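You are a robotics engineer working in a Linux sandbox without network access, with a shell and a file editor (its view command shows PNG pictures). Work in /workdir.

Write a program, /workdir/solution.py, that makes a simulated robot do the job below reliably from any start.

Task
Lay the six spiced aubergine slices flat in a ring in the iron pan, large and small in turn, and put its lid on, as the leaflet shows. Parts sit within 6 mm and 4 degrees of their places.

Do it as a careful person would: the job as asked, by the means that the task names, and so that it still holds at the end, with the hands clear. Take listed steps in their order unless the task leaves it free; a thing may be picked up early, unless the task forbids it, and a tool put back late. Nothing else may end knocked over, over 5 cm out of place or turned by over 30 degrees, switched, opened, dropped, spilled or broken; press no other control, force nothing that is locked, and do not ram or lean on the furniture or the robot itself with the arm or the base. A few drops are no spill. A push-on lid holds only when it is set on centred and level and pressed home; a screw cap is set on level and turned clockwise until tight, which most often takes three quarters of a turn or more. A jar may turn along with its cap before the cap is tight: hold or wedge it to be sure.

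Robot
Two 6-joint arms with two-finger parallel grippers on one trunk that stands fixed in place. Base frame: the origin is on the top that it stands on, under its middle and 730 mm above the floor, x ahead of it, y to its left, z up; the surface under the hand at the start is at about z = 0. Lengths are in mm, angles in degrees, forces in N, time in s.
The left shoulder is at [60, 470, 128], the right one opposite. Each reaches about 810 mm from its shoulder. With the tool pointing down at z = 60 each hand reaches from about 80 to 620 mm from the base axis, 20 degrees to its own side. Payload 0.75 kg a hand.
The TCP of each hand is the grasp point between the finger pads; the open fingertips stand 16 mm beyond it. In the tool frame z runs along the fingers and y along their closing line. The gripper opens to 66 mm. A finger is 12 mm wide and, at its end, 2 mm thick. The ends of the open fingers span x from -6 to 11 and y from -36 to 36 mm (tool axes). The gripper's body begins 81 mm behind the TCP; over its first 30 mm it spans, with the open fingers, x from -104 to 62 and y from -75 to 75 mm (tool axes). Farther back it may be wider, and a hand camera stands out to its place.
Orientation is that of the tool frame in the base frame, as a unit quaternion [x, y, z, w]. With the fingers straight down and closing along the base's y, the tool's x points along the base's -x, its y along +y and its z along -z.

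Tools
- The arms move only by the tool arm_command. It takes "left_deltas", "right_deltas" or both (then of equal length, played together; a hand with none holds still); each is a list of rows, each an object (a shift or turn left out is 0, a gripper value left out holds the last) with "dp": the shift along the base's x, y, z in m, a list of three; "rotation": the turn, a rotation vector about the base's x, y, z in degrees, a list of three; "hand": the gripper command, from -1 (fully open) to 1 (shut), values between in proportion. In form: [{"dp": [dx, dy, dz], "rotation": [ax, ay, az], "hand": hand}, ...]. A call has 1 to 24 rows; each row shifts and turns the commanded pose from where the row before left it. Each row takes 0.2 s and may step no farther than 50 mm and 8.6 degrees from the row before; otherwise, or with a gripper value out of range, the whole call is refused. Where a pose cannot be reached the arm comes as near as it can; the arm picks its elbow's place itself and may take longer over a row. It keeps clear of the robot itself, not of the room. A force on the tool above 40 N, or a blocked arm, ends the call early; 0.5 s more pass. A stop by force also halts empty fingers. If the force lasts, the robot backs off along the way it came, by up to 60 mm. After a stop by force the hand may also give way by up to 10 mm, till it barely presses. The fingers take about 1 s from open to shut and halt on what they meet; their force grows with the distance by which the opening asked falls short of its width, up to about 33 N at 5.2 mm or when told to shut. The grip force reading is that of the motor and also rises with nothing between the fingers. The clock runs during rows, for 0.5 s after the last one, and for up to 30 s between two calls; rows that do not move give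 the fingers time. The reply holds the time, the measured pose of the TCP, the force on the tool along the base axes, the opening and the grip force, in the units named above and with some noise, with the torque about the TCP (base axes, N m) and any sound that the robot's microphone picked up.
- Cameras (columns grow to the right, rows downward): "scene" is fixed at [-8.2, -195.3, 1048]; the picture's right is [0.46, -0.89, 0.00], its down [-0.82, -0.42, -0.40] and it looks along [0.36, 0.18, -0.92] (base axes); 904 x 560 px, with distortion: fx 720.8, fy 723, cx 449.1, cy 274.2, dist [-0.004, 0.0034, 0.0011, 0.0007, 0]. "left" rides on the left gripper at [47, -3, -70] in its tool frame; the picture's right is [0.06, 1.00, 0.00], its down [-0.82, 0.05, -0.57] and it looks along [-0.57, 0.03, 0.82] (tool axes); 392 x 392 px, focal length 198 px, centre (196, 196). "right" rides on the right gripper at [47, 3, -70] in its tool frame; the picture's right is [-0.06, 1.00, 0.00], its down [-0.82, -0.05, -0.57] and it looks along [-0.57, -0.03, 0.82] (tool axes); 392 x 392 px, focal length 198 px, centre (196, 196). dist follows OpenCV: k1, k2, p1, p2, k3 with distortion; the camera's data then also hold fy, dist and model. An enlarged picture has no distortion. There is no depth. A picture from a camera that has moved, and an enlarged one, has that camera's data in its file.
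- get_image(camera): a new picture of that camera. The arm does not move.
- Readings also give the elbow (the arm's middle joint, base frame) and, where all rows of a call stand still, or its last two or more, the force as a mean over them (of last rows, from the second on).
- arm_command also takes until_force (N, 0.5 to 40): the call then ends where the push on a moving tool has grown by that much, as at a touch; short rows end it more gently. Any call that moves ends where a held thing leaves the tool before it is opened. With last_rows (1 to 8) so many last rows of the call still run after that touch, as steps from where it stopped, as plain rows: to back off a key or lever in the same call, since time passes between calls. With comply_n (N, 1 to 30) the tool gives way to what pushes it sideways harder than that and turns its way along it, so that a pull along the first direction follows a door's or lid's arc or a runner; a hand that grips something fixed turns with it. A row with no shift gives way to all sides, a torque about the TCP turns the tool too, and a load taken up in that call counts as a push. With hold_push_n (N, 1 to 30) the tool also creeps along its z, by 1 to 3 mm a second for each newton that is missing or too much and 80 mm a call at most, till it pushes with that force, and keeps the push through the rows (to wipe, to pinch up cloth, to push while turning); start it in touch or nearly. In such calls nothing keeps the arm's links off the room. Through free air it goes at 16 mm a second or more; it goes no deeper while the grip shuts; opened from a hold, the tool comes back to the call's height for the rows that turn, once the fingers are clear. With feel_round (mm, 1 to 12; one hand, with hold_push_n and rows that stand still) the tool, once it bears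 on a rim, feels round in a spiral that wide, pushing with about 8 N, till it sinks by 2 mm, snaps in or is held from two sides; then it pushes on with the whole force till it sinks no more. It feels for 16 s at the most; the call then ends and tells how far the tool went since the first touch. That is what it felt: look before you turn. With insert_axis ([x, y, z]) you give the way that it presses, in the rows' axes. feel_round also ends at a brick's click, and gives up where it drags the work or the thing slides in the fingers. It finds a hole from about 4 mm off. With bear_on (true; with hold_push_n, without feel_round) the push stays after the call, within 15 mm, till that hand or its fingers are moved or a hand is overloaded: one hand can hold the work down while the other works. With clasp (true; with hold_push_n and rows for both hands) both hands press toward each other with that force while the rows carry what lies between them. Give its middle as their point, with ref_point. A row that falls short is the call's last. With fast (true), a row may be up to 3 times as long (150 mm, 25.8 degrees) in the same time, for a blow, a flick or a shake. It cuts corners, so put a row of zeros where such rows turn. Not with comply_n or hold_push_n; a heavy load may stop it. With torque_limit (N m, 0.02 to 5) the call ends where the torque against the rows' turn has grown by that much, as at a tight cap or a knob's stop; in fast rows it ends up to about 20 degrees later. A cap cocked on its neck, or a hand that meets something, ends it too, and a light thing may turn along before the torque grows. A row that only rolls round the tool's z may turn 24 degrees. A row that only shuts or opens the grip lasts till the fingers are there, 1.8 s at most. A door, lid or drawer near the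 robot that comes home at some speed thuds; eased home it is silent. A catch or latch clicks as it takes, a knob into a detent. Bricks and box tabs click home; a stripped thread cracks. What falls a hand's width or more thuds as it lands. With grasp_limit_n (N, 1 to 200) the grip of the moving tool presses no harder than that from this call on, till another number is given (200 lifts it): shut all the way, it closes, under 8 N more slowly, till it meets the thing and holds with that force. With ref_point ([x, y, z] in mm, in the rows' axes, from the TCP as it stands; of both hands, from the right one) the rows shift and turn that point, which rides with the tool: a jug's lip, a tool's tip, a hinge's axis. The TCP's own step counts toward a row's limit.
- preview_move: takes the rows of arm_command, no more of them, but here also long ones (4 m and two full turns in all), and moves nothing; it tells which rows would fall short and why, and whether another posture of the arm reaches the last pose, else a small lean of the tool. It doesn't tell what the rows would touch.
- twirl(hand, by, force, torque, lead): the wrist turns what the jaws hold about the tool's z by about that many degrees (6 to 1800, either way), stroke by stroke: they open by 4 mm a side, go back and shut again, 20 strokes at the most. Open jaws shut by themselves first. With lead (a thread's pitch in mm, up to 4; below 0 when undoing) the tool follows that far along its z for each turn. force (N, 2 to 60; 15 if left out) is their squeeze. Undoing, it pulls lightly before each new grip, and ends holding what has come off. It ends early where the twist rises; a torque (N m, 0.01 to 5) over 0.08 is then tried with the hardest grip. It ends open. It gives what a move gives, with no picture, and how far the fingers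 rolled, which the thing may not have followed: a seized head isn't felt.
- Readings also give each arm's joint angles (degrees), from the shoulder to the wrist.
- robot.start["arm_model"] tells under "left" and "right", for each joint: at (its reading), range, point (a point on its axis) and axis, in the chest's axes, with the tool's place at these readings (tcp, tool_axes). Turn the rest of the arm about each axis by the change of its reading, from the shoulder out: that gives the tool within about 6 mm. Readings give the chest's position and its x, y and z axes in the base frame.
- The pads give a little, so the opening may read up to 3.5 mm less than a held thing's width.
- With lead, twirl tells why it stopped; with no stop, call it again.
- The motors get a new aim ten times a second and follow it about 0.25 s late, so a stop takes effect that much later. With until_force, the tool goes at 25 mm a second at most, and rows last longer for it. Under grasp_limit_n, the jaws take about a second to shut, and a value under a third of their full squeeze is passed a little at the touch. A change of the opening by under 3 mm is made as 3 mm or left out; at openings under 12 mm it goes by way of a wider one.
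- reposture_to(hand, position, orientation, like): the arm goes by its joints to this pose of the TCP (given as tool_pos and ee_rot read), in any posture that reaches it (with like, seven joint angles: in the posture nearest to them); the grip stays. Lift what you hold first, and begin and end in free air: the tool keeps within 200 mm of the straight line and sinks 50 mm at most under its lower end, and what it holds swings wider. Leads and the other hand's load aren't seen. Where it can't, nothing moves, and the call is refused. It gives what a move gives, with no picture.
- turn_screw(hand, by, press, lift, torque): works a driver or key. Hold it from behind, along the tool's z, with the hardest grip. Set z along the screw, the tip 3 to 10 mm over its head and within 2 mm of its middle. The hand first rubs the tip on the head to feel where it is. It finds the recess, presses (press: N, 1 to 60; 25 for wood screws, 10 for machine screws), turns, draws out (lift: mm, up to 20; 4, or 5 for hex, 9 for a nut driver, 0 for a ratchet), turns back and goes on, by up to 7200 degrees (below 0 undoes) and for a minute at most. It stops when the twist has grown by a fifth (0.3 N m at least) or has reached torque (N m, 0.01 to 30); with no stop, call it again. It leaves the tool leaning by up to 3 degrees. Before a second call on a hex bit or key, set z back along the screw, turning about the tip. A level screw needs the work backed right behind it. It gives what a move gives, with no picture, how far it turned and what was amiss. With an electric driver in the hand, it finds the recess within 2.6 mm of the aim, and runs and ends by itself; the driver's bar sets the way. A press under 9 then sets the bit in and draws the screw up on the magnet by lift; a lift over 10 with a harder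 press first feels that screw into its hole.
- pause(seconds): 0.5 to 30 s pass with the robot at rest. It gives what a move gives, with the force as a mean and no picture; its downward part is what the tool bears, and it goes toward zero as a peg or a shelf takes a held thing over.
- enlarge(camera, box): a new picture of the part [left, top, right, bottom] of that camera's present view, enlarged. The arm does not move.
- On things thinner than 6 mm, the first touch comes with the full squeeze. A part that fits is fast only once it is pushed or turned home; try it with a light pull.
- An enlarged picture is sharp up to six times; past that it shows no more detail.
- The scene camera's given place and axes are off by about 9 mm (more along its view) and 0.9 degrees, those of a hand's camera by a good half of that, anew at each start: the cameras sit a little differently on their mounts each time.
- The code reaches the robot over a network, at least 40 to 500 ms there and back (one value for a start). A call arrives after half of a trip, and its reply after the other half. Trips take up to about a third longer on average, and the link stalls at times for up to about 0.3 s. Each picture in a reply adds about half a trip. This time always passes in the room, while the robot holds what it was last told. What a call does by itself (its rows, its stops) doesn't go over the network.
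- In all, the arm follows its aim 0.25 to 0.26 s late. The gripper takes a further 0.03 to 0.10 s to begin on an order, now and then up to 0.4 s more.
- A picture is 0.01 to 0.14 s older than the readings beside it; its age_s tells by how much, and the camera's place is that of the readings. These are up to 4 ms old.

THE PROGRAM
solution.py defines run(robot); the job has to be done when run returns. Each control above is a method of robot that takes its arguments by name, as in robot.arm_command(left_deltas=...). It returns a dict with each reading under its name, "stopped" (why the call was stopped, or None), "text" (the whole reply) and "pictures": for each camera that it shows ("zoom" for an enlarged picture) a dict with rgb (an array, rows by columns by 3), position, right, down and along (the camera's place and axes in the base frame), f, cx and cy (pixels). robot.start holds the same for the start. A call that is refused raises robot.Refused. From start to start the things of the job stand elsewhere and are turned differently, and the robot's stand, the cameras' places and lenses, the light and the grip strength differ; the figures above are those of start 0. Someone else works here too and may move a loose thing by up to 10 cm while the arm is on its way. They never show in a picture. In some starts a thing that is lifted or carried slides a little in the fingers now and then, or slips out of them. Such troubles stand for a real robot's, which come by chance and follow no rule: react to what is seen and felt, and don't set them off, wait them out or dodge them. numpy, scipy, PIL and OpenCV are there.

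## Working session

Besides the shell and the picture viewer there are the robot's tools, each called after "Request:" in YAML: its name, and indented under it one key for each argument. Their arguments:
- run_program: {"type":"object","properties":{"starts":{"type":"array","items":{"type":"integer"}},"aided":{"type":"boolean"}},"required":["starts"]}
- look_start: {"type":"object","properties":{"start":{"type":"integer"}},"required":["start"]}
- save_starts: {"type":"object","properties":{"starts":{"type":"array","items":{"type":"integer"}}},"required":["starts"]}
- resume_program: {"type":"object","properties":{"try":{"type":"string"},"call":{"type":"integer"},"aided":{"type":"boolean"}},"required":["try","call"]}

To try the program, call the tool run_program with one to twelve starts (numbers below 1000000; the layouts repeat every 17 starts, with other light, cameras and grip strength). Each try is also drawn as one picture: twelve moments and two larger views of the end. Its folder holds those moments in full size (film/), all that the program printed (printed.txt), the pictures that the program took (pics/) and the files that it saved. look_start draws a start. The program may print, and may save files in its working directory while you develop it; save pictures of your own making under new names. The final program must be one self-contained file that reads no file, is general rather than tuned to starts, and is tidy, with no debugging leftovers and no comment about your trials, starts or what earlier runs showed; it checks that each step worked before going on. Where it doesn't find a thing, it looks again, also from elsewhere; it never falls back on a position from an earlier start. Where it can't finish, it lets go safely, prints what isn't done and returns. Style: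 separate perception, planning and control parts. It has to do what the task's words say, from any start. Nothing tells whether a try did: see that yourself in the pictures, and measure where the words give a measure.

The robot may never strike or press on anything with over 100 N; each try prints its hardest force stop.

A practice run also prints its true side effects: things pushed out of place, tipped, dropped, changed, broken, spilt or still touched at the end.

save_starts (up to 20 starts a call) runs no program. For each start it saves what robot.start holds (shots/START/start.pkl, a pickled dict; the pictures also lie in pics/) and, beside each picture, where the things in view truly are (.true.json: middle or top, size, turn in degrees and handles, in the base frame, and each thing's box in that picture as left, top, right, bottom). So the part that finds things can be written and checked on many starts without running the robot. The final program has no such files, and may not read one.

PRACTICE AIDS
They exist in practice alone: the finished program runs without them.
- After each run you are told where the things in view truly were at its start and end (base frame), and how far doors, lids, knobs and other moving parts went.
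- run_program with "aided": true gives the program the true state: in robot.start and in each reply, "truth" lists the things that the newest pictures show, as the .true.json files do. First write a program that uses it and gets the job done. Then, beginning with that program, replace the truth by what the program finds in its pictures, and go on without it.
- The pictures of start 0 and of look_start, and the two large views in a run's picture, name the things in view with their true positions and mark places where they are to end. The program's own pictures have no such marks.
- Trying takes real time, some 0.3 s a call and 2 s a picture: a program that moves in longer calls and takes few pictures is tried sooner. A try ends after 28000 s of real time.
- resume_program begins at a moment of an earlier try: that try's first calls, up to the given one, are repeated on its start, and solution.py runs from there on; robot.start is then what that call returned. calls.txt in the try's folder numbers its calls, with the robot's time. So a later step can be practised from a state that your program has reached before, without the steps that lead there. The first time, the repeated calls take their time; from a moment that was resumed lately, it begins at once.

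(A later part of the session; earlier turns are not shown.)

```bash
cd /workdir; cat src/p1.py src/p2.py
```

```text
"""Lay six aubergine slices in a ring in the iron pan and put the lid on.

The arms' own readings are off by millimetres and degrees, so every picture of
a hand camera refines one estimate of both the things' poses and the arms'
errors. Moves are planned and carried out in that estimate.

Lengths are in mm. Poses are 4 x 4 matrices in the base frame. Angles are in
radians unless they are multiplied by DEG.
"""
from collections import namedtuple
from itertools import product

import cv2
import numpy as np
from scipy.ndimage import gaussian_filter1d, map_coordinates
from scipy.spatial.transform import Rotation

DEG = np.pi / 180
UP = np.array([0.0, 0.0, 1.0])
SIDES = {"left": 1, "right": -1}
SLICE_COUNT = 6
BOARD_TOP = 12.0
FULL_OPENING = 66.0
# The work lies this side of the leaflet, whose printed slices must not count.
FARTHEST_AHEAD = 555.0


class Trouble(Exception):
    """A step did not work out."""


# ---------------------------------------------------------------------------
# Geometry and kinematics
# ---------------------------------------------------------------------------

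def spin(vector):
    """The rotation matrix of a rotation vector."""
    return cv2.Rodrigues(np.array(vector, float))[0]


def spin_vector(matrix):
    return Rotation.from_matrix(matrix).as_rotvec()


def frame(position, axes=np.eye(3)):
    pose = np.eye(4)
    pose[:3, :3], pose[:3, 3] = axes, position
    return pose


def transform(pose, points):
    return np.asarray(points) @ pose[:3, :3].T + pose[:3, 3]


def inverse(pose):
    return frame(-pose[:3, 3] @ pose[:3, :3], pose[:3, :3].T)


def raised(pose, height):
    return frame(height * UP) @ pose


def gap_between(start, end):
    """The shift and the rotation vector that lead from one pose to another."""
    return end[:3, 3] - start[:3, 3], spin_vector(end[:3, :3] @ start[:3, :3].T)


def norm(vectors):
    return np.linalg.norm(vectors, axis=-1)


def unit(vectors):
    return vectors / np.maximum(norm(vectors), 1e-9)[..., None]


def nearest_rotation(columns):
    u, _, vt = np.linalg.svd(np.transpose(columns))
    return u @ vt


def spokes(count):
    """Level unit vectors, evenly spread round the vertical."""
    angles = np.arange(count) * 2 * np.pi / count
    return np.stack([np.cos(angles), np.sin(angles), np.zeros(count)], axis=1)


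def tool_axes(heading, lean):
    """Fingers down, leaning toward the heading and closing level, across it."""
    return spin(heading * UP) @ spin([0, np.pi - lean, 0])


class Chain:
    """Forward and inverse kinematics of one arm."""

    def __init__(self, model, chest):
        self.moving = [j for j, (low, high) in enumerate(model["range"]) if high > low]
        self.home = np.array(model["at"])[self.moving] * DEG
        self.limits = np.array(model["range"])[self.moving] * DEG
        self.axes = unit(np.array(model["axis"])[self.moving])
        self.points = np.array(model["point"])[self.moving] + chest
        self.tool = frame(np.add(model["tcp"], chest), nearest_rotation(model["tool_axes"]))
        self.shoulder = self.points[1]

    def links(self, joints):
        """The tool's pose, each joint's axis and a point on each axis."""
        turn, shift = np.eye(3), np.zeros(3)
        axes, points = np.empty((6, 3)), np.empty((6, 3))
        for j, angle in enumerate(joints - self.home):
            axes[j], points[j] = turn @ self.axes[j], turn @ self.points[j] + shift
            turn = turn @ spin(self.axes[j] * angle)
            shift = points[j] - turn @ self.points[j]
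        return frame(shift, turn) @ self.tool, axes, points

    def pose(self, joints):
        return self.links(joints)[0]

    def solve(self, pose, seed):
        """The joint angles near the seed that give the pose, or None."""
        joints = np.array(seed, float)
        for _ in range(30):
            tool, axes, points = self.links(joints)
            shift, turn = gap_between(tool, pose)
            error = np.r_[shift, 200 * turn]
            if norm(error) < 0.02:
                within = (joints > self.limits[:, 0]) & (joints < self.limits[:, 1])
                return joints if within.all() else None
            jacobian = np.hstack([np.cross(axes, tool[:3, 3] - points), 200 * axes]).T
            step = np.linalg.solve(jacobian.T @ jacobian + 10 * np.eye(6), jacobian.T @ error)
            joints += step * min(1.0, 0.4 / np.abs(step).max())
        return None


# ---------------------------------------------------------------------------
# Perception: the shapes of the things
# ---------------------------------------------------------------------------

# A stretch of visible edge in a thing's own frame. The picture's layer of that
# name falls off along `outward`; `rough` is how far (mm) the real edge strays.
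Outline = namedtuple("Outline", "layer points tangents outward rough")


def circle(layer, radius, height, count, rough, keep=slice(None)):
    outward = spokes(count)[keep]
    return Outline(layer, outward * radius + height * UP, np.cross(UP, outward), outward, rough)


def cylinder_distance(points, radius, bottom, top):
    """The signed distance of points from a cylinder round the z axis."""
    radial = norm(points[..., :2]) - radius
    axial = np.maximum(bottom - points[..., 2], points[..., 2] - top)
    outside = np.hypot(np.maximum(radial, 0), np.maximum(axial, 0))
    return outside + np.minimum(np.maximum(radial, axial), 0)


class Thing:
    """Something whose pose is estimated.

    Its seven parameters are x, y, z, two tilts, the yaw and how much wider
    than its nominal outline it is. Each kind tells its outlines as seen from
    an eye, the distance of points from it, and the doubt about its parameters
    when it has just been found.
    """

    # How far it may shift or turn unnoticed between two pictures.
    WANDER = np.array([0.15, 0.15, 0.02, 0, 0, 0, 0])

    def __init__(self):
        self.in_view = False
        self.held_by = None
        self.frozen_tool = None

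    def trust(self):
        """How much its edges weigh in a fit."""
        return 1.0

    def demands(self):
        """The least share of its outline to be in sight, and of that to be found."""
        return 0.3, 0.65

    @staticmethod
    def pose_at(params):
        return frame(params[:3], spin([params[3], params[4], 0]) @ spin(params[5] * UP))

    @staticmethod
    def params_at(pose, wider):
        normal = pose[:3, 2]
        tilt = unit(np.cross(UP, normal)) * np.arccos(np.clip(normal[2], -1, 1))
        yaw = spin_vector(spin(tilt).T @ pose[:3, :3])[2]
        return np.r_[pose[:3, 3], tilt[:2], yaw, wider]


class Slice(Thing):
    """An aubergine slice; its origin is its middle."""

    HALF_HEIGHT = 9.0
    RADIUS = {"large": 27.4, "small": 21.6}

    def __init__(self, size, stray):
        super().__init__()
        self.size, self.radius, self.stray = size, self.RADIUS[size], stray

    def doubt(self):
        """A slice that has strayed may lie on anything, and aslant."""
        height, tilt = (8.0, 10 * DEG) if self.stray else (2.0, 1 * DEG)
        return np.array([30, 30, height, tilt, tilt, 1e-3, 0.4])

    def outlines(self, eye):
        return [circle("yellow", self.radius, self.HALF_HEIGHT, 40, 1.2)]

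    def distance(self, points):
        return cylinder_distance(points, self.radius + 0.5, -self.HALF_HEIGHT, self.HALF_HEIGHT)


class Pan(Thing):
    """The iron pan; its origin is the middle of its floor, its handles lie along y."""

    FLOOR = BOARD_TOP + 3.0
    FLOOR_RADIUS, RIM_RADIUS, RIM_HEIGHT, DEPTH = 98.7, 122.5, 45.7, 47.0
    LID_SEAT = 48.0
    WALL_SLOPE = 24 * DEG
    HANDLE_REACH, HANDLE_HALF_WIDTH, HANDLE_HEIGHT, HANDLE_TUBE = 152.2, 29.9, 38.7, 4.0

    def __init__(self):
        super().__init__()
        self.handles_found = False
        self.covered = False

    def doubt(self):
        return np.array([50, 50, 0.5, 0.1 * DEG, 0.1 * DEG, 3 * DEG, 0.1])

    def demands(self):
        return (0.08, 0.65) if self.handles_found else (0.3, 0.7)

    def outlines(self, eye):
        outward = spokes(120)
        sight = unit(eye - outward * self.FLOOR_RADIUS)
        wall = UP * np.sin(self.WALL_SLOPE) - outward * np.cos(self.WALL_SLOPE)
        inside_shows = (sight * wall).sum(axis=1) > 0.05
        lines = [circle("oil", self.FLOOR_RADIUS, 0.2, 120, 0.8, inside_shows)]
        if not self.covered:
            lines.append(circle("dark", self.RIM_RADIUS, self.RIM_HEIGHT, 120, 0.5, inside_shows))
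        if self.handles_found:
            lines.append(self.handle_outline(eye))
        return lines

    def handle_outline(self, eye):
        legs = [(x * self.HANDLE_HALF_WIDTH, y) for x in (-1, 1) for y in (129, 133, 137)]
        bar = [(x, self.HANDLE_REACH) for x in np.linspace(-16, 16, 5)]
        middles = np.array([(x, end * y, self.HANDLE_HEIGHT)
                            for end in (-1, 1) for x, y in legs + bar])
        tangents = np.array(([(0.0, 1, 0)] * len(legs) + [(1.0, 0, 0)] * len(bar)) * 2)
        across = unit(np.cross(tangents, middles - eye))
        outward = np.vstack([across, -across])
        points = np.tile(middles, (2, 1)) + self.HANDLE_TUBE * outward
        return Outline("dark", points, np.tile(tangents, (2, 1)), outward, 0.3)

    def distance(self, points):
        radial, height = norm(points[..., :2]), points[..., 2]
        to_wall = ((self.FLOOR_RADIUS - radial) * np.cos(self.WALL_SLOPE)
                   + height * np.sin(self.WALL_SLOPE))
        body = np.maximum(cylinder_distance(points, self.RIM_RADIUS, -3, self.DEPTH), to_wall)
        beyond = np.abs(points - [0, 0, self.HANDLE_HEIGHT]) - self.HANDLE_TUBE
        beyond -= [self.HANDLE_HALF_WIDTH, self.HANDLE_REACH, 0]
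        handles = np.maximum(norm(np.maximum(beyond, 0)), self.RIM_RADIUS - 3 - radial)
        return np.minimum(body, handles)


class Lid(Thing):
    """The glass lid; its origin is the middle of the underside of its steel flange."""

    LIP, RADIUS, INNER_RADIUS, FLANGE = 8.0, 125.5, 112.5, 2.6
    KNOB_RADIUS, KNOB_BOTTOM, KNOB_TOP = 19.5, 34.6, 51.7
    # How it comes to rest off the pan's middle: the offset, its height and its
    # outward tilt. It dips into the pan, lies on the rim, or leans on the board.
    RESTS = np.array([(0, 63, 0), (8, 66, -2), (37, 69, -9), (38, 70, 0), (60, 70, 0),
                      (76, 61, 22), (115, 55, 18), (180, 49, 15), (245, 41, 11)]) * [1, 1, DEG]

    def __init__(self, on_pan, seated=False):
        super().__init__()
        self.on_pan, self.seated = on_pan, seated

    def doubt(self):
        height, tilt = (0.2, 0.05) if self.seated else (1.5, 1.5) if self.on_pan else (5.0, 3.0)
        return np.array([50, 50, height, tilt * DEG, tilt * DEG, 1e-3, 0.1])

    def trust(self):
        return 0.3 if self.on_pan else 1.0

    def demands(self):
        return (0.6, 0.62) if self.seated else (0.3, 0.7)

    def outlines(self, eye):
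        """The black knob shows on light ground, the flange's inner edge on the dark pan."""
        outer = circle("steel", self.RADIUS, self.FLANGE, 120, 0.7)
        if self.on_pan:
            return [outer, circle("black", self.INNER_RADIUS, 0, 120, 2.0)]
        side_shows = spokes(48) @ eye > self.KNOB_RADIUS
        return [outer, circle("dark", self.KNOB_RADIUS, self.KNOB_TOP, 48, 0.4, ~side_shows),
                circle("dark", self.KNOB_RADIUS, self.KNOB_BOTTOM, 48, 0.6, side_shows)]

    def distance(self, points):
        knob = cylinder_distance(points, self.KNOB_RADIUS, self.KNOB_BOTTOM - 12, self.KNOB_TOP + 2)
        ring = cylinder_distance(points, self.RADIUS, -self.LIP, self.FLANGE + 2)
        return np.minimum(knob, np.maximum(ring, self.INNER_RADIUS - norm(points[..., :2])))


class Fingers(Thing):
    """The two fingers at some opening, in tool axes about a given origin."""

    # One finger's outline as its camera sees it; y counts from the pad's face.
    CORNERS = np.array([[19.0, 24.8, -37.3], [8.03, 2.01, 16], [8.03, 0, 16], [-1.68, 0, 16],
                        [-21.1, 5.34, -38], [-24, 8, -55], [0, 70, -45], [18, 70, -37]])

    def __init__(self, opening, origin):
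        super().__init__()
        self.corners = [(self.CORNERS + [0, opening / 2, 0]) * [1, side, 1] - origin
                        for side in (-1, 1)]

    def outlines(self, eye):
        lines = []
        for corners, side in zip(self.corners, (-1, 1)):
            for first, shares in ((0, np.linspace(0.31, 0.96, 24)), (2, np.linspace(0.25, 0.75, 5)),
                                  (3, np.linspace(0.05, 0.9, 24))):
                along = corners[first + 1] - corners[first]
                points = corners[first] + np.outer(shares, along)
                outward = unit(np.cross(points - eye, along)) * side
                lines.append(Outline("dark", points, np.tile(unit(along), (len(shares), 1)),
                                     outward, 0.0))
        return lines


# ---------------------------------------------------------------------------
# Perception: measuring in pictures
# ---------------------------------------------------------------------------

class Picture:
    """One picture of a hand camera, split into layers that bring out edges."""

    LEAST_CONTRAST = {"yellow": 3.0, "dark": 3.0, "black": 3.0, "oil": 1.5, "steel": 3.0}

    def __init__(self, shot):
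        self.focal = np.array([shot["f"], shot.get("fy", shot["f"])])
        self.centre = np.array([shot["cx"], shot["cy"]])
        self.read_camera = frame(shot["position"], nearest_rotation(
            [shot["right"], shot["down"], shot["along"]]))
        red, green, blue = cv2.split(np.asarray(shot["rgb"], np.float32))
        warm = (red + green) / 2
        self.grey = (red + green + blue) / 3
        self.yellowness = np.maximum(warm - blue, 0)
        self.chroma = cv2.GaussianBlur((warm - blue) / (warm + blue + 10), (0, 0), 1)
        self.layers = {"yellow": 8 * np.sqrt(self.yellowness), "oil": 100 * self.chroma,
                       "dark": -16 * np.sqrt(self.grey + 4), "steel": 16 * np.sqrt(self.grey + 4),
                       "black": -40 * np.log(self.grey + 6)}
        self.free = np.ones(self.grey.shape, np.float32)
        self.free[[0, -1]] = self.free[:, [0, -1]] = 0

    def project(self, camera, points):
        local = transform(inverse(camera), points)
        pixels = self.centre + self.focal * local[..., :2] / np.maximum(local[..., 2:], 1)
        return np.where(local[..., 2:] > 1, pixels, -1e4)

    def cast(self, camera, pixels, height):
        """Where the rays through some pixels meet a level plane."""
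        flat = (pixels - self.centre) / self.focal
        rays = np.concatenate([flat, np.ones_like(flat[..., :1])], axis=-1) @ camera[:3, :3].T
        return camera[:3, 3] + rays * (height - camera[2, 3]) / np.minimum(rays[..., 2:], -1e-3)

    @staticmethod
    def sample(layer, pixels):
        where = [pixels[..., 1] - 0.5, pixels[..., 0] - 0.5]
        return map_coordinates(layer, where, order=1, mode="nearest")

    def shows(self, pixels):
        return self.sample(self.free, pixels) > 0.99

    def cover(self, polygon, margin=4):
        """Mark a part of the picture as hidden."""
        polygon = np.round(polygon).astype(np.int32)
        cv2.fillPoly(self.free, [polygon], 0)
        cv2.polylines(self.free, [polygon], True, 0, 2 * margin)

    def find_edges(self, layer, pixels, normals, window):
        """The best edge along each normal, and whether it is a clear one."""
        offsets = np.arange(-window - 2, window + 2.01, 0.5)
        track = pixels[:, None] + offsets[:, None] * normals[:, None]
        slope = -2 * gaussian_filter1d(self.sample(self.layers[layer], track), 1.6, order=1)
        slope = (np.abs(slope) if layer == "steel" else slope) * self.shows(track)
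        slope, offsets = slope[:, 3:-3], offsets[3:-3]
        before, peak, after, offsets = slope[:, :-2], slope[:, 1:-1], slope[:, 2:], offsets[1:-1]
        if layer == "steel":
            # The ring is lighter or darker than its ground and has several
            # edges side by side, of which the outermost is wanted.
            score = np.minimum(peak, 6) * np.exp(0.3 * offsets / window)
        else:
            score = peak * np.exp(-0.5 * (offsets / window) ** 2)
        score *= (peak >= np.maximum(before, after)) & (before * after > 0)
        best = np.arange(len(pixels)), score.argmax(axis=1)
        fine = 0.5 * (before - after)[best] / np.minimum((before - 2 * peak + after)[best], -1e-6)
        marks = pixels + (offsets[best[1]] + 0.5 * np.clip(fine, -1, 1))[:, None] * normals
        return marks, (score[best] > 0) & (peak[best] > self.LEAST_CONTRAST[layer])


class Sighting:
    """The edges of one thing in one picture, and the parameters that fit them."""

    # Less of an outline than this can confirm a place, but not show that the thing has moved.
    GLIMPSE = 0.3

    def __init__(self, picture, camera, thing, guess, spread, hidden=None, narrow=False):
        self.picture, self.camera, self.thing = picture, camera, thing
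        self.params, self.seen, self.match = np.array(guess, float), 0.0, 0.0
        stiffness = np.linalg.inv(spread)
        for window in [4.0, 3.0, 3.0] if narrow else self.windows(spread):
            if not self.measure(window, hidden):
                return
            for _ in range(2):
                errors, slopes = self.weighted(self.camera, self.params, max(2.0, window / 2))
                self.params -= np.linalg.solve(
                    slopes.T @ slopes + stiffness,
                    slopes.T @ errors + stiffness @ (self.params - guess))
        self.clear &= np.abs(self.residuals(camera, self.params)[0]) < 1.2 * self.noise
        self.seen, self.match = len(self.clear) / self.total, self.clear.mean()
        if self.seen < self.GLIMPSE and (self.params - guess) @ stiffness @ (self.params - guess) > 9:
            self.match = 0.0

    def convincing(self):
        least_seen, least_match = self.thing.demands()
        return self.seen > least_seen and self.match > least_match

    def refuting(self):
        return self.seen > self.thing.demands()[0] and not self.convincing()

    def windows(self, spread):
        """Search widths in pixels, from what the uncertainty calls for down to the finest."""
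        scale = self.picture.focal[0] / max(norm(self.params[:3] - self.camera[:3, 3]), 90)
        widest = 2.5 * scale * np.sqrt(np.diag(spread)[:3].max())
        return [5.0 * k for k in (4, 3, 2) if widest > 5 * (k - 1)] + [6.0, 4.0, 3.0]

    def measure(self, window, hidden):
        picture, pose = self.picture, Thing.pose_at(self.params)
        view = inverse(pose) @ self.camera
        parts, self.total = [], 0
        for line in self.thing.outlines(view[:3, 3]):
            self.total += len(line.points)
            points = line.points + self.params[6] * line.outward
            pixels = picture.project(view, points)
            keep = picture.shows(pixels)
            if hidden and keep.any():
                keep[keep] = ~hidden(transform(pose, points[keep]))
            if not keep.any():
                continue
            points, pixels, outward = points[keep], pixels[keep], line.outward[keep]
            along = picture.project(view, points + 0.1 * line.tangents[keep]) - pixels
            away = picture.project(view, points + 0.1 * outward) - pixels
            normals = unit(along[:, ::-1] * [1, -1])
            normals *= np.sign((normals * away).sum(axis=1))[:, None]
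            marks, clear = picture.find_edges(line.layer, pixels, normals, window)
            noise = np.hypot(1.0, line.rough * picture.focal[0] / norm(points - view[:3, 3]))
            parts.append((line.points[keep], outward, marks, normals, noise, clear))
        if sum(len(part[0]) for part in parts) < 8:
            return False
        self.points, self.outward, self.marks, self.normals, self.noise, self.clear = map(
            np.concatenate, zip(*parts))
        return True

    def residuals(self, camera, params):
        """Each edge's distance (pixels) from the outline and its slope by the parameters."""
        pose = Thing.pose_at(params)
        points = transform(pose, self.points + params[6] * self.outward)
        errors = ((self.picture.project(camera, points) - self.marks) * self.normals).sum(axis=1)
        local = transform(inverse(camera), points)
        lateral = self.normals * self.picture.focal / local[:, 2:]
        deep = -(lateral * local[:, :2]).sum(axis=1) / local[:, 2]
        by_shift = np.c_[lateral, deep] @ camera[:3, :3].T
        by_turn = np.cross(points - params[:3], by_shift)
        by_width = (by_shift * (self.outward @ pose[:3, :3].T)).sum(axis=1)
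        return errors, np.c_[by_shift, by_turn, by_width]

    def weighted(self, camera, params, tolerance):
        errors, slopes = self.residuals(camera, params)
        weights = self.thing.trust() * self.clear / np.hypot(self.noise, errors / tolerance)
        return errors * weights, slopes * weights[:, None]


def blob_borders(picture, layer, levels, least_area):
    """The unhidden border pixels of all regions where a layer tops each level."""
    for level in levels:
        mask = ((layer > level) & (picture.free > 0)).astype(np.uint8)
        for contour in cv2.findContours(mask, cv2.RETR_LIST, cv2.CHAIN_APPROX_NONE)[0]:
            if cv2.contourArea(contour, True) < -least_area:
                pixels = contour[:, 0] + 0.5
                beside = pixels[:, None] + [(2, 0), (-2, 0), (0, 2), (0, -2)]
                pixels = pixels[picture.shows(beside).all(axis=1)]
                if len(pixels) >= 20:
                    yield pixels


def fit_circle(points):
    """Centre and radius of a level circle through most of the points, and their scatter."""
    weights, design = np.ones(len(points)), np.c_[2 * points[:, :2], np.ones(len(points))]
    for _ in range(4):
        centre = np.linalg.lstsq(design * weights[:, None],
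                                 (points[:, :2] ** 2).sum(axis=1) * weights, rcond=None)[0][:2]
        radii = norm(points[:, :2] - centre)
        radius = np.median(radii)
        weights = 1 / (1 + ((radii - radius) / 2) ** 2)
    return centre, radius, np.percentile(np.abs(radii - radius), 80)


def find_discs(picture, camera, layer, levels, height, smallest, largest):
    """Round blobs at some height as (centre, radius), the roundest first."""
    found = []
    for pixels in blob_borders(picture, layer, levels, 100):
        points = picture.cast(camera, pixels, height)
        centre, radius, scatter = fit_circle(points)
        bearings = np.arctan2(*(points[:, :2] - centre).T)
        arc = np.count_nonzero(np.histogram(bearings, 24, (-np.pi, np.pi))[0]) / 24
        if smallest < radius < largest and scatter < 0.13 * radius and arc > 0.45:
            found.append((scatter / radius / arc, np.r_[centre, height], radius))
    discs = []
    for _, centre, radius in sorted(found, key=lambda disc: disc[0]):
        if all(norm(centre - other) > radius for other, _ in discs):
            discs.append((centre, radius))
    return discs


def find_slices(picture, camera, height):
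    """The slices in a picture as (middle, size), given the height of their middles."""
    layer = cv2.GaussianBlur(picture.yellowness, (0, 0), 1)
    levels, top = (50, 62, 76, 92, 110, 130), height + Slice.HALF_HEIGHT
    found = []
    for centre, radius in find_discs(picture, camera, layer, levels, top, 17, 34):
        face = picture.project(camera, centre + 0.6 * radius * spokes(16))
        face = face[picture.shows(face)]
        vivid = len(face) and np.median(picture.sample(picture.chroma, face)) > 0.45
        if vivid and centre[0] < FARTHEST_AHEAD:
            size = min(Slice.RADIUS, key=lambda name: abs(Slice.RADIUS[name] - radius))
            found.append((centre - Slice.HALF_HEIGHT * UP, size))
    return found


def find_knobs(picture, camera):
    """The middles (pixels) of dark blobs that have the size of the lid's knob."""
    layer, knobs = -cv2.GaussianBlur(picture.grey, (0, 0), 1), []
    height = BOARD_TOP + Lid.LIP + Lid.KNOB_TOP
    for pixels in blob_borders(picture, layer, (-120, -90, -65, -45, -30, -20), 100):
        points = picture.cast(camera, pixels, height)[:, :2].astype(np.float32)
        centre, sides, _ = cv2.minAreaRect(points)
        pixel = picture.project(camera, np.r_[centre, height])
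        if 32 < min(sides) < 56 and max(sides) < 80 and all(norm(pixel - p) > 3 for p in knobs):
            knobs.append(pixel)
    return knobs[:5]


def find_lids_on_pan(picture, camera, pan):
    """The ways to rest on a pan that best explain the edges of a ring, as (place, tilt)."""
    layer, found = cv2.GaussianBlur(picture.layers["steel"], (0, 0), 1), []
    radii = np.array([Lid.INNER_RADIUS, Lid.RADIUS])[:, None] + [-3.5, 3.5]
    ring = radii[:, :, None, None] * spokes(48) + Lid.FLANGE * UP
    for offset in np.arange(12, Lid.RESTS[-1, 0], 5):
        height, tilt = (np.interp(offset, Lid.RESTS[:, 0], Lid.RESTS[:, k]) for k in (1, 2))
        outward = spokes(int(2 * np.pi * offset / 5))
        places = pan * [1, 1, 0] + offset * outward + height * UP
        tilts = np.cross(UP, outward) * tilt
        points = np.einsum("nij,...j->...ni", Rotation.from_rotvec(tilts).as_matrix(), ring)
        pixels = picture.project(camera, points + places)
        light, shows = picture.sample(layer, pixels), picture.shows(pixels).all(axis=1)
        edges = np.minimum(np.abs(light[:, 0] - light[:, 1]) / 15, 1) - 0.5
        scores = (edges * shows).sum(axis=(0, 1))
        best = scores.argmax()
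        found.append((scores[best], shows[..., best].mean(), places[best], tilts[best]))
    found.sort(key=lambda rest: -rest[0])
    return [(place, tilt) for _, seen, place, tilt in found[:3] if seen > 0.55]


def find_pans(picture, camera):
    """Places where the pan may be: a dark ring with brighter ground round it."""
    cell, height = 4.0, Pan.FLOOR + Pan.RIM_HEIGHT
    steps = np.arange(-130, 131) * cell
    ground = np.stack(np.broadcast_arrays(steps + camera[0, 3], (steps + camera[1, 3])[:, None],
                                          height), axis=-1)
    pixels = picture.project(camera, ground)
    valid = picture.shows(pixels).astype(np.float32)
    light = np.log(picture.sample(picture.grey, pixels) + 10) * valid
    radii = np.hypot(*np.mgrid[-45:46, -45:46]) * cell / Pan.RIM_RADIUS

    def band(inner, outer):
        kernel = ((radii > inner) & (radii < outer)).astype(np.float32)
        count = cv2.filter2D(valid, -1, kernel, borderType=cv2.BORDER_CONSTANT)
        total = cv2.filter2D(light, -1, kernel, borderType=cv2.BORDER_CONSTANT)
        return total / np.maximum(count, 1), count / kernel.sum()

    places = []
    for scale in (1.0, 0.93, 1.08):
        wall, wall_share = band(0.82 * scale, 0.98 * scale)
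        round_it, round_share = band(1.02 * scale, 1.2 * scale)
        score = (round_it - wall) * np.minimum(np.minimum(wall_share, round_share), 0.5)
        if score.max() > 0.2:
            places.append((score.max(), ground.reshape(-1, 3)[score.argmax()]))
    return [place - Pan.RIM_HEIGHT * UP for _, place in sorted(places, key=lambda p: -p[0])]


def find_handles(picture, camera, centre, near):
    """The pan's yaw, of its two alike the one nearer to a given yaw, or None."""
    pan, scores = Pan(), []
    yaws = near + np.arange(-90, 90, 1.0) * DEG
    for yaw in yaws:
        view = inverse(frame(centre, spin(yaw * UP))) @ camera
        line = pan.handle_outline(view[:3, 3])
        inner, outer = (picture.project(view, line.points + k * line.outward) for k in (-3.5, 3.5))
        step = picture.sample(picture.layers["dark"], inner) - picture.sample(
            picture.layers["dark"], outer)
        step = (step * picture.shows(inner) * picture.shows(outer)).reshape(2, -1)
        scores.append(np.clip(step.min(axis=0) / 40, -0.5, 1).sum())
    scores = gaussian_filter1d(np.array(scores), 1.5, mode="wrap")
    return yaws[scores.argmax()] if scores.max() > 5 else None
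```

```bash
cd /workdir; cat src/p3.py
```

```text
# ---------------------------------------------------------------------------
# Perception: one estimate of the things and of the arms' errors
# ---------------------------------------------------------------------------

class Belief:
    """A Gaussian over several blocks of numbers, each with an owner."""

    def __init__(self):
        self.mean, self.cov, self.index = np.zeros(0), np.zeros((0, 0)), {}

    def __getitem__(self, owner):
        return self.mean[self.index[owner]]

    def put(self, owner, mean, sigma):
        """Start a block afresh, independent of all the others."""
        self.drop(owner)
        self.index[owner] = len(self.mean) + np.arange(len(mean))
        self.mean = np.r_[self.mean, mean]
        self.cov = np.pad(self.cov, (0, len(mean)))
        self.loosen(owner, sigma)

    def drop(self, owner):
        keep = np.ones(len(self.mean), bool)
        keep[self.index.pop(owner, [])] = False
        self.mean, self.cov = self.mean[keep], self.cov[np.ix_(keep, keep)]
        self.index = {other: np.cumsum(keep)[old] - 1 for other, old in self.index.items()}

    def loosen(self, owner, sigma, fade=1.0):
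        """Let a block fade toward zero and grow less certain."""
        factor, index = np.ones(len(self.mean)), self.index[owner]
        factor[index] = fade
        self.mean, self.cov = self.mean * factor, self.cov * np.outer(factor, factor)
        self.cov[index, index] += np.square(sigma)


class ArmErrors:
    """How an arm's true pose and its camera's true place differ from the readings.

    Its parameters are six lasting and six drifting joint offsets, the sag of
    shoulder and elbow, and a shift of the whole arm.
    """

    DRIFT = np.r_[np.zeros(6), np.array([0.12, 0.2, 0.2, 0.35, 0.35, 0.35]) * DEG, np.zeros(5)]
    SIGMA = np.r_[np.array([1.5, 2, 2, 3.5, 3.5, 3.5]) * DEG, DRIFT[6:12], DEG, DEG, 2, 2, 2]
    LOAD = np.r_[0, 0.7 * DEG, 0.7 * DEG, 0.7 * DEG, DEG, 0.3 * DEG, np.zeros(11)]

    def __init__(self, chain, read_tool, read_camera):
        self.chain = chain
        self.read_mount = inverse(read_tool) @ read_camera
        self.mount, self.mount_match = self.read_mount, 0.0
        self.last_joints = chain.home

    def mixing(self, joints):
        """The matrix that turns the parameters into joint offsets."""
        points = self.chain.links(joints)[2]
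        sag = np.zeros((6, 5))
        sag[1, 0] = norm((points[4] - points[1])[:2]) / 500 - 0.8
        sag[2, 1] = norm((points[4] - points[2])[:2]) / 300 - 0.9
        return np.hstack([np.eye(6), np.eye(6), sag])

    def tool(self, joints, params):
        return frame(params[-3:]) @ self.chain.pose(joints + self.mixing(joints) @ params)

    def joints_for(self, tool, params, seed):
        """The joint readings at which the tool truly has a pose, or None."""
        joints = self.chain.solve(frame(-params[-3:]) @ tool, seed)
        return None if joints is None else joints - self.mixing(joints) @ params

    def leverage(self, joints, params, point):
        """How a point fixed to the tool shifts and turns with the parameters."""
        mixing = self.mixing(joints)
        _, axes, points = self.chain.links(joints + mixing @ params)
        leverage = np.hstack([np.cross(axes, point - points), axes]).T @ mixing
        leverage[:3, -3:] = np.eye(3)
        return leverage

    def calibrate(self, picture, opening):
        """Find the camera's place on the gripper from its view of the fingers."""
        origin = self.read_mount[:3, 3]
        spread = np.diag(np.r_[[5.0] * 3, [0.35 * DEG] * 3, 0.01] ** 2)
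        camera, fingers = frame(-origin) @ self.read_mount, Fingers(opening, origin)

        def fit(shift):
            return Sighting(picture, camera, fingers, np.r_[shift, np.zeros(4)], spread)

        sightings = [fit(shift) for shift in product((-10.0, 0.0, 10.0), repeat=3)]
        sighting = fit(max(sightings, key=lambda s: s.match * s.seen).params[:3])
        if sighting.match > self.mount_match:
            self.mount = frame(origin) @ inverse(Thing.pose_at(sighting.params)) @ camera
            self.mount_match = sighting.match


class Scene:
    """What is known of the things and the arms, kept up to date from pictures."""

    # Doubt about a thing's parameters once it is gripped, and what a fit may add to it.
    HELD = np.array([2, 1.5, 1.5, 1.5 * DEG, 1.5 * DEG, 1e-3, 0.15])
    SLACK = np.array([2.5, 2.5, 1.0, 0.5 * DEG, 0.5 * DEG, 1.0 * DEG, 0.1])
    SLICE_HEIGHT = BOARD_TOP + 3.5 + Slice.HALF_HEIGHT
    # Of the pan's two alike yaws, the ring is laid out by the one nearer to this.
    PAN_YAW = -107 * DEG

    def __init__(self, errors):
        self.errors, self.belief = errors, Belief()
        self.slices, self.pan, self.lid = [], None, None
        self.lid_wanted = self.all_slices_found = False
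        for side in errors:
            self.belief.put(side, np.zeros(len(ArmErrors.SIGMA)), ArmErrors.SIGMA)

    def things(self):
        return [thing for thing in [self.pan, self.lid] + self.slices if thing]

    def pose(self, thing):
        return Thing.pose_at(self.belief[thing])

    def place(self, thing):
        return self.belief[thing][:3]

    def tool(self, side, joints):
        return self.errors[side].tool(joints, self.belief[side])

    def joints_for(self, side, tool, seed):
        return self.errors[side].joints_for(tool, self.belief[side], seed)

    def in_hand(self, thing):
        """A held thing's pose in the tool frame."""
        return inverse(thing.frozen_tool) @ self.pose(thing)

    def present_pose(self, thing, joints):
        """A thing's pose, given the joint angles of the arm that may be holding it."""
        if thing.held_by:
            return self.tool(thing.held_by, joints) @ self.in_hand(thing)
        return self.pose(thing)

    def clearance(self, points, but=()):
        """Each point's distance from the nearest thing at rest."""
        least = np.full(points.shape[:-1], np.inf)
        for thing in self.things():
            if thing not in but and not thing.held_by:
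                least = np.minimum(least, thing.distance(transform(inverse(self.pose(thing)), points)))
        return least

    def contents(self):
        """The slices that rest in the pan, each with its place in the pan's frame."""
        if not self.pan:
            return {}
        places = {thing: transform(inverse(self.pose(self.pan)), self.place(thing))
                  for thing in self.slices if not thing.held_by}
        return {thing: at for thing, at in places.items() if norm(at[:2]) < Pan.RIM_RADIUS}

    def carry_along(self, contents):
        """If the pan has been moved, what lay in it has gone with it."""
        for thing, local in contents.items():
            place = transform(self.pose(self.pan), local)
            if norm(place - self.place(thing)) > 6:
                self.belief.mean[self.belief.index[thing][:2]] = place[:2]
                self.belief.loosen(thing, np.r_[4, 4, np.zeros(5)])

    def add(self, thing, place, tilt=(0, 0), yaw=0.0):
        self.belief.put(thing, np.r_[place, tilt[:2], yaw, 0], thing.doubt())
        return thing

    def forget(self, thing):
        self.belief.drop(thing)
        self.slices = [other for other in self.slices if other is not thing]
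        self.pan = None if thing is self.pan else self.pan
        self.lid = None if thing is self.lid else self.lid

    def merge_doubles(self):
        """Of two slices that are believed to lie in one place, keep the one known longer."""
        resting = [thing for thing in self.slices if not thing.held_by]
        places = [self.place(thing) for thing in resting]
        for k, thing in enumerate(resting):
            if any(norm(place - places[k]) < 1.5 * Slice.HALF_HEIGHT for place in places[:k]):
                self.forget(thing)
        self.all_slices_found |= len(self.slices) >= SLICE_COUNT

    def attach(self, thing, side, joints):
        """From now on the thing's pose counts from the tool's present pose."""
        thing.held_by, thing.frozen_tool = side, self.tool(side, joints)
        self.belief.put(thing, self.belief[thing], self.HELD)

    def detach(self, thing, joints, height):
        """The thing now rests level where the hand is, with its origin at a height."""
        place = self.present_pose(thing, joints)[:2, 3]
        if thing is self.lid:
            thing.on_pan = thing.seated = height > Pan.FLOOR + Pan.DEPTH / 2
        else:
            thing.stray = False
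        self.belief.put(thing, np.r_[place, height, 0, 0, 0, self.belief[thing][6]],
                        np.minimum(thing.doubt(), [4, 4, 1, 1, 1, 1, 1]))
        thing.held_by = thing.frozen_tool = None

    def observe(self, side, shot, joints, opening):
        """Take in a picture of one hand's camera."""
        errors, picture = self.errors[side], Picture(shot)
        joints = errors.chain.solve(picture.read_camera @ inverse(errors.read_mount), joints)
        fade = np.exp(-0.05 - norm(joints - errors.last_joints) / (40 * DEG))
        errors.last_joints = joints
        self.belief.loosen(side, errors.DRIFT * np.sqrt(1 - fade ** 2), np.where(errors.DRIFT, fade, 1))
        for thing in self.things():
            self.belief.loosen(thing, thing.WANDER)
            thing.in_view = False
        for corners in Fingers(opening, 0).corners:
            picture.cover(picture.project(errors.mount, corners))
        View(self, side, joints, picture).read()


class View:
    """Finds the things in one picture and folds what it measures into the scene."""

    # Things seen at a flatter angle than this are passed over.
    LEAST_STEEPNESS = 33 * DEG

    def __init__(self, scene, side, joints, picture):
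        self.scene, self.belief, self.picture = scene, scene.belief, picture
        self.side, self.joints, self.errors = side, joints, scene.errors[side]
        self.held = next((thing for thing in scene.things() if thing.held_by == side), None)

    def read(self):
        if isinstance(self.held, Slice):
            self.read_held_slice()
        self.fuse(self.read_lid())
        contents = self.scene.contents()
        self.fuse(self.read_pan())
        self.read_handles()
        self.scene.carry_along(contents)
        self.fuse(self.read_slices())
        self.scene.merge_doubles()

    def camera(self, thing=None, mean=None):
        if thing and thing.held_by:
            return thing.frozen_tool @ self.errors.mount
        params = (self.belief.mean if mean is None else mean)[self.belief.index[self.side]]
        return self.errors.tool(self.joints, params) @ self.errors.mount

    def faces(self, place):
        return unit(self.camera()[:3, 3] - place)[2] > np.sin(self.LEAST_STEEPNESS)

    def leverage(self, thing, mean):
        """How a thing's pose, as the camera sees it, changes with all that is estimated."""
        own, arm = self.belief.index[thing], self.belief.index[self.side]
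        leverage = np.zeros((7, len(mean)))
        leverage[:, own] = np.eye(7)
        if not thing.held_by:
            leverage[:6, arm] = -self.errors.leverage(self.joints, mean[arm], mean[own[:3]])
        return leverage

    def spread(self, thing):
        """The covariance of a thing's pose as the camera sees it."""
        leverage = self.leverage(thing, self.belief.mean)
        return leverage @ self.belief.cov @ leverage.T

    def hidden(self, points, but):
        """Which points lie behind things other than some."""
        eye = self.camera()[:3, 3]
        shares = np.arange(3.0, 130, 4)[:, None] / norm(eye - points)[:, None, None]
        rays = points[:, None] + np.minimum(shares, 0.8) * (eye - points)[:, None]
        least = self.scene.clearance(rays, but)
        if self.held:
            held = self.scene.present_pose(self.held, self.joints)
            least = np.minimum(least, self.held.distance(transform(inverse(held), rays)))
        return least.min(axis=1) < 2.5

    def sight(self, thing, place=None, former=None, narrow=False):
        """Fit a thing's outline, starting from where it is believed to be or from a place."""
        guess, spread = self.belief[thing], self.spread(thing) + np.diag(Scene.SLACK ** 2)
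        if place is not None:
            guess[:2] = place[:2]
            spread[:2], spread[:, :2] = 0, 0
            spread[[0, 1], [0, 1]] = (4.0 if isinstance(thing, Slice) else 12.0) ** 2
        but = [thing, former, self.scene.pan if isinstance(thing, Lid) and thing.on_pan else None]
        hidden = None if thing.held_by else lambda points: self.hidden(points, but)
        return Sighting(self.picture, self.camera(thing), thing, guess, spread, hidden, narrow)

    def best(self, sightings):
        return max(filter(Sighting.convincing, sightings), key=lambda s: s.match, default=None)

    def jumped(self, sighting):
        """Whether a thing is farther from its believed place than doubt can account for."""
        shift = (sighting.params - self.belief[sighting.thing])[:2]
        spread = self.spread(sighting.thing)[:2, :2] + 0.5 ** 2 * np.eye(2)
        return sighting.seen >= Sighting.GLIMPSE and shift @ np.linalg.solve(spread, shift) > 12

    def fuse(self, sightings):
        """Update the belief; a thing that does not fit in is taken to have been moved."""
        if not sightings:
            return
        belief, mean = self.belief, self.belief.mean.copy()
        for sighting in sightings:
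            sighting.thing.in_view = True
            if sighting.thing.held_by or self.jumped(sighting):
                index = belief.index[sighting.thing][:5 if sighting.thing.held_by else 2]
                mean[index] = sighting.params[:len(index)]
        jumps = np.square(mean - belief.mean)
        for tolerance in (30, 10, 3, 3, 3, 3, 3):
            stiffness = np.linalg.inv(belief.cov + np.diag(jumps))
            hessian, gradient = stiffness.copy(), stiffness @ (mean - belief.mean)
            for sighting in sightings:
                thing = sighting.thing
                errors, slopes = sighting.weighted(
                    self.camera(thing, mean), mean[belief.index[thing]], tolerance)
                slopes = slopes @ self.leverage(thing, mean)
                hessian += slopes.T @ slopes
                gradient += slopes.T @ errors
            mean -= np.linalg.solve(hessian, gradient)
            jumps = np.square(jumps * (stiffness @ (mean - belief.mean))) / 3
        belief.mean, belief.cov = mean, np.linalg.inv(hessian)

    def read_held_slice(self):
        sighting = self.sight(self.held)
        if sighting.seen > 0.2 and sighting.match > 0.5:
            self.fuse([sighting])
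        rims = [circle("", self.held.radius, k * Slice.HALF_HEIGHT, 24, 0).points for k in (-1, 1)]
        view = inverse(self.scene.in_hand(self.held)) @ self.errors.mount
        pixels = self.picture.project(view, np.vstack(rims)).astype(np.float32)
        self.picture.cover(cv2.convexHull(pixels)[:, 0], 6)

    def read_pan(self):
        pan = self.scene.pan
        sighting = pan and self.faces(self.scene.place(pan)) and self.best([self.sight_pan(pan)])
        sighting = sighting or self.find_pan()
        if sighting and norm((sighting.params - self.belief[sighting.thing])[:2]) > 6:
            sighting.thing.handles_found &= not self.jumped(sighting)
        if self.scene.pan:
            pan = self.scene.pan
            pan.covered = self.under_lid(sighting.params if sighting else self.belief[pan])
        return [sighting] if sighting else []

    def under_lid(self, place):
        """Whether the lid would hide the rim of a pan at a place."""
        lid = self.scene.lid
        if not lid or lid.held_by not in (None, self.side):
            return False
        apart = self.scene.present_pose(lid, self.joints)[:2, 3] - place[:2]
        return norm(apart) < Pan.RIM_RADIUS + Lid.INNER_RADIUS

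    def sight_pan(self, pan, place=None):
        pan.covered = self.under_lid(self.belief[pan] if place is None else place)
        return self.sight(pan, place)

    def find_pan(self):
        """Seek the pan anywhere in the picture, whichever way it is turned."""
        scene = self.scene
        places = list(filter(self.faces, find_pans(self.picture, self.camera())))
        if not places:
            return None
        pan = scene.pan or scene.add(Pan(), places[0], yaw=Scene.PAN_YAW)
        handles_found, pan.handles_found = pan.handles_found, False
        sighting = self.best([self.sight_pan(pan, place) for place in places])
        pan.handles_found = handles_found
        if sighting:
            scene.pan = pan
        elif not scene.pan:
            scene.forget(pan)
        return sighting

    def read_handles(self):
        pan = self.scene.pan
        if pan and pan.in_view and not pan.handles_found:
            params = self.belief[pan]
            yaw = find_handles(self.picture, self.camera(), params[:3], params[5])
            if yaw is not None:
                pan.handles_found = True
                self.belief.mean[self.belief.index[pan][5]] = yaw
                self.belief.loosen(pan, np.eye(7)[5] * 2 * DEG)

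    def read_lid(self):
        scene, lid, sighting = self.scene, self.scene.lid, None
        if not scene.lid_wanted or lid and lid.held_by:
            return []
        if lid and self.faces(scene.place(lid)):
            sighting = self.best([self.sight(lid, narrow=narrow) for narrow in (False, True)])
        sighting = sighting or self.find_lid()
        return [sighting] if sighting else []

    def lid_guesses(self):
        """(lid, place, tilt, whether that is close) on the board, askew on the pan, and seated."""
        camera, pan = self.camera(), self.scene.place(self.scene.pan)
        knob_height = (Lid.KNOB_BOTTOM + Lid.KNOB_TOP) / 2
        for pixel in find_knobs(self.picture, camera):
            knob = self.picture.cast(camera, pixel, BOARD_TOP + Lid.LIP + knob_height)
            yield Lid(on_pan=False), knob - knob_height * UP, (0, 0), False
        for place, tilt in find_lids_on_pan(self.picture, camera, pan):
            yield Lid(on_pan=norm((place - pan)[:2]) < Pan.RIM_RADIUS + 10), place, tilt, True
        yield Lid(on_pan=True, seated=True), pan + Pan.LID_SEAT * UP, (0, 0), True

    def find_lid(self):
        """Seek the lid anywhere in the picture; what is found replaces what was believed."""
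        scene, former = self.scene, self.scene.lid
        candidates, sightings = [], []
        for lid, place, tilt, close in self.lid_guesses():
            if self.faces(place):
                candidates.append(scene.add(lid, place, tilt))
                sightings.append(self.sight(lid, place, former, narrow=close))
        sighting = self.best(sightings)
        if sighting:
            candidates.remove(sighting.thing)
            candidates += [former] if former else []
            scene.lid = sighting.thing
        for lid in candidates:
            scene.forget(lid)
        return sighting

    def read_slices(self):
        scene, places = self.scene, {}
        known = [thing for thing in scene.slices if not thing.held_by]
        for place, size in find_slices(self.picture, self.camera(), Scene.SLICE_HEIGHT):
            near = [thing for thing in known if norm((scene.place(thing) - place)[:2]) < 22]
            if not self.faces(place):
                continue
            if near and near[0].size != size:
                # A large slice looks small when part of it is hidden or in shadow.
                if not near[0].stray and not self.sight(near[0]).refuting():
                    continue
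                known.remove(near[0])
                scene.forget(near.pop(0))
            if not near:
                near = [scene.add(Slice(size, scene.all_slices_found), place)]
                scene.slices += near
            places[near[0]] = place
        sightings = []
        for thing in list(scene.slices):
            if not thing.held_by and (thing in places or self.faces(scene.place(thing))):
                sighting = self.sight(thing, places.get(thing))
                if sighting.convincing():
                    sightings.append(sighting)
                elif thing not in known or sighting.seen > 0.6 and sighting.match < 0.4:
                    scene.forget(thing)
        return sightings
```

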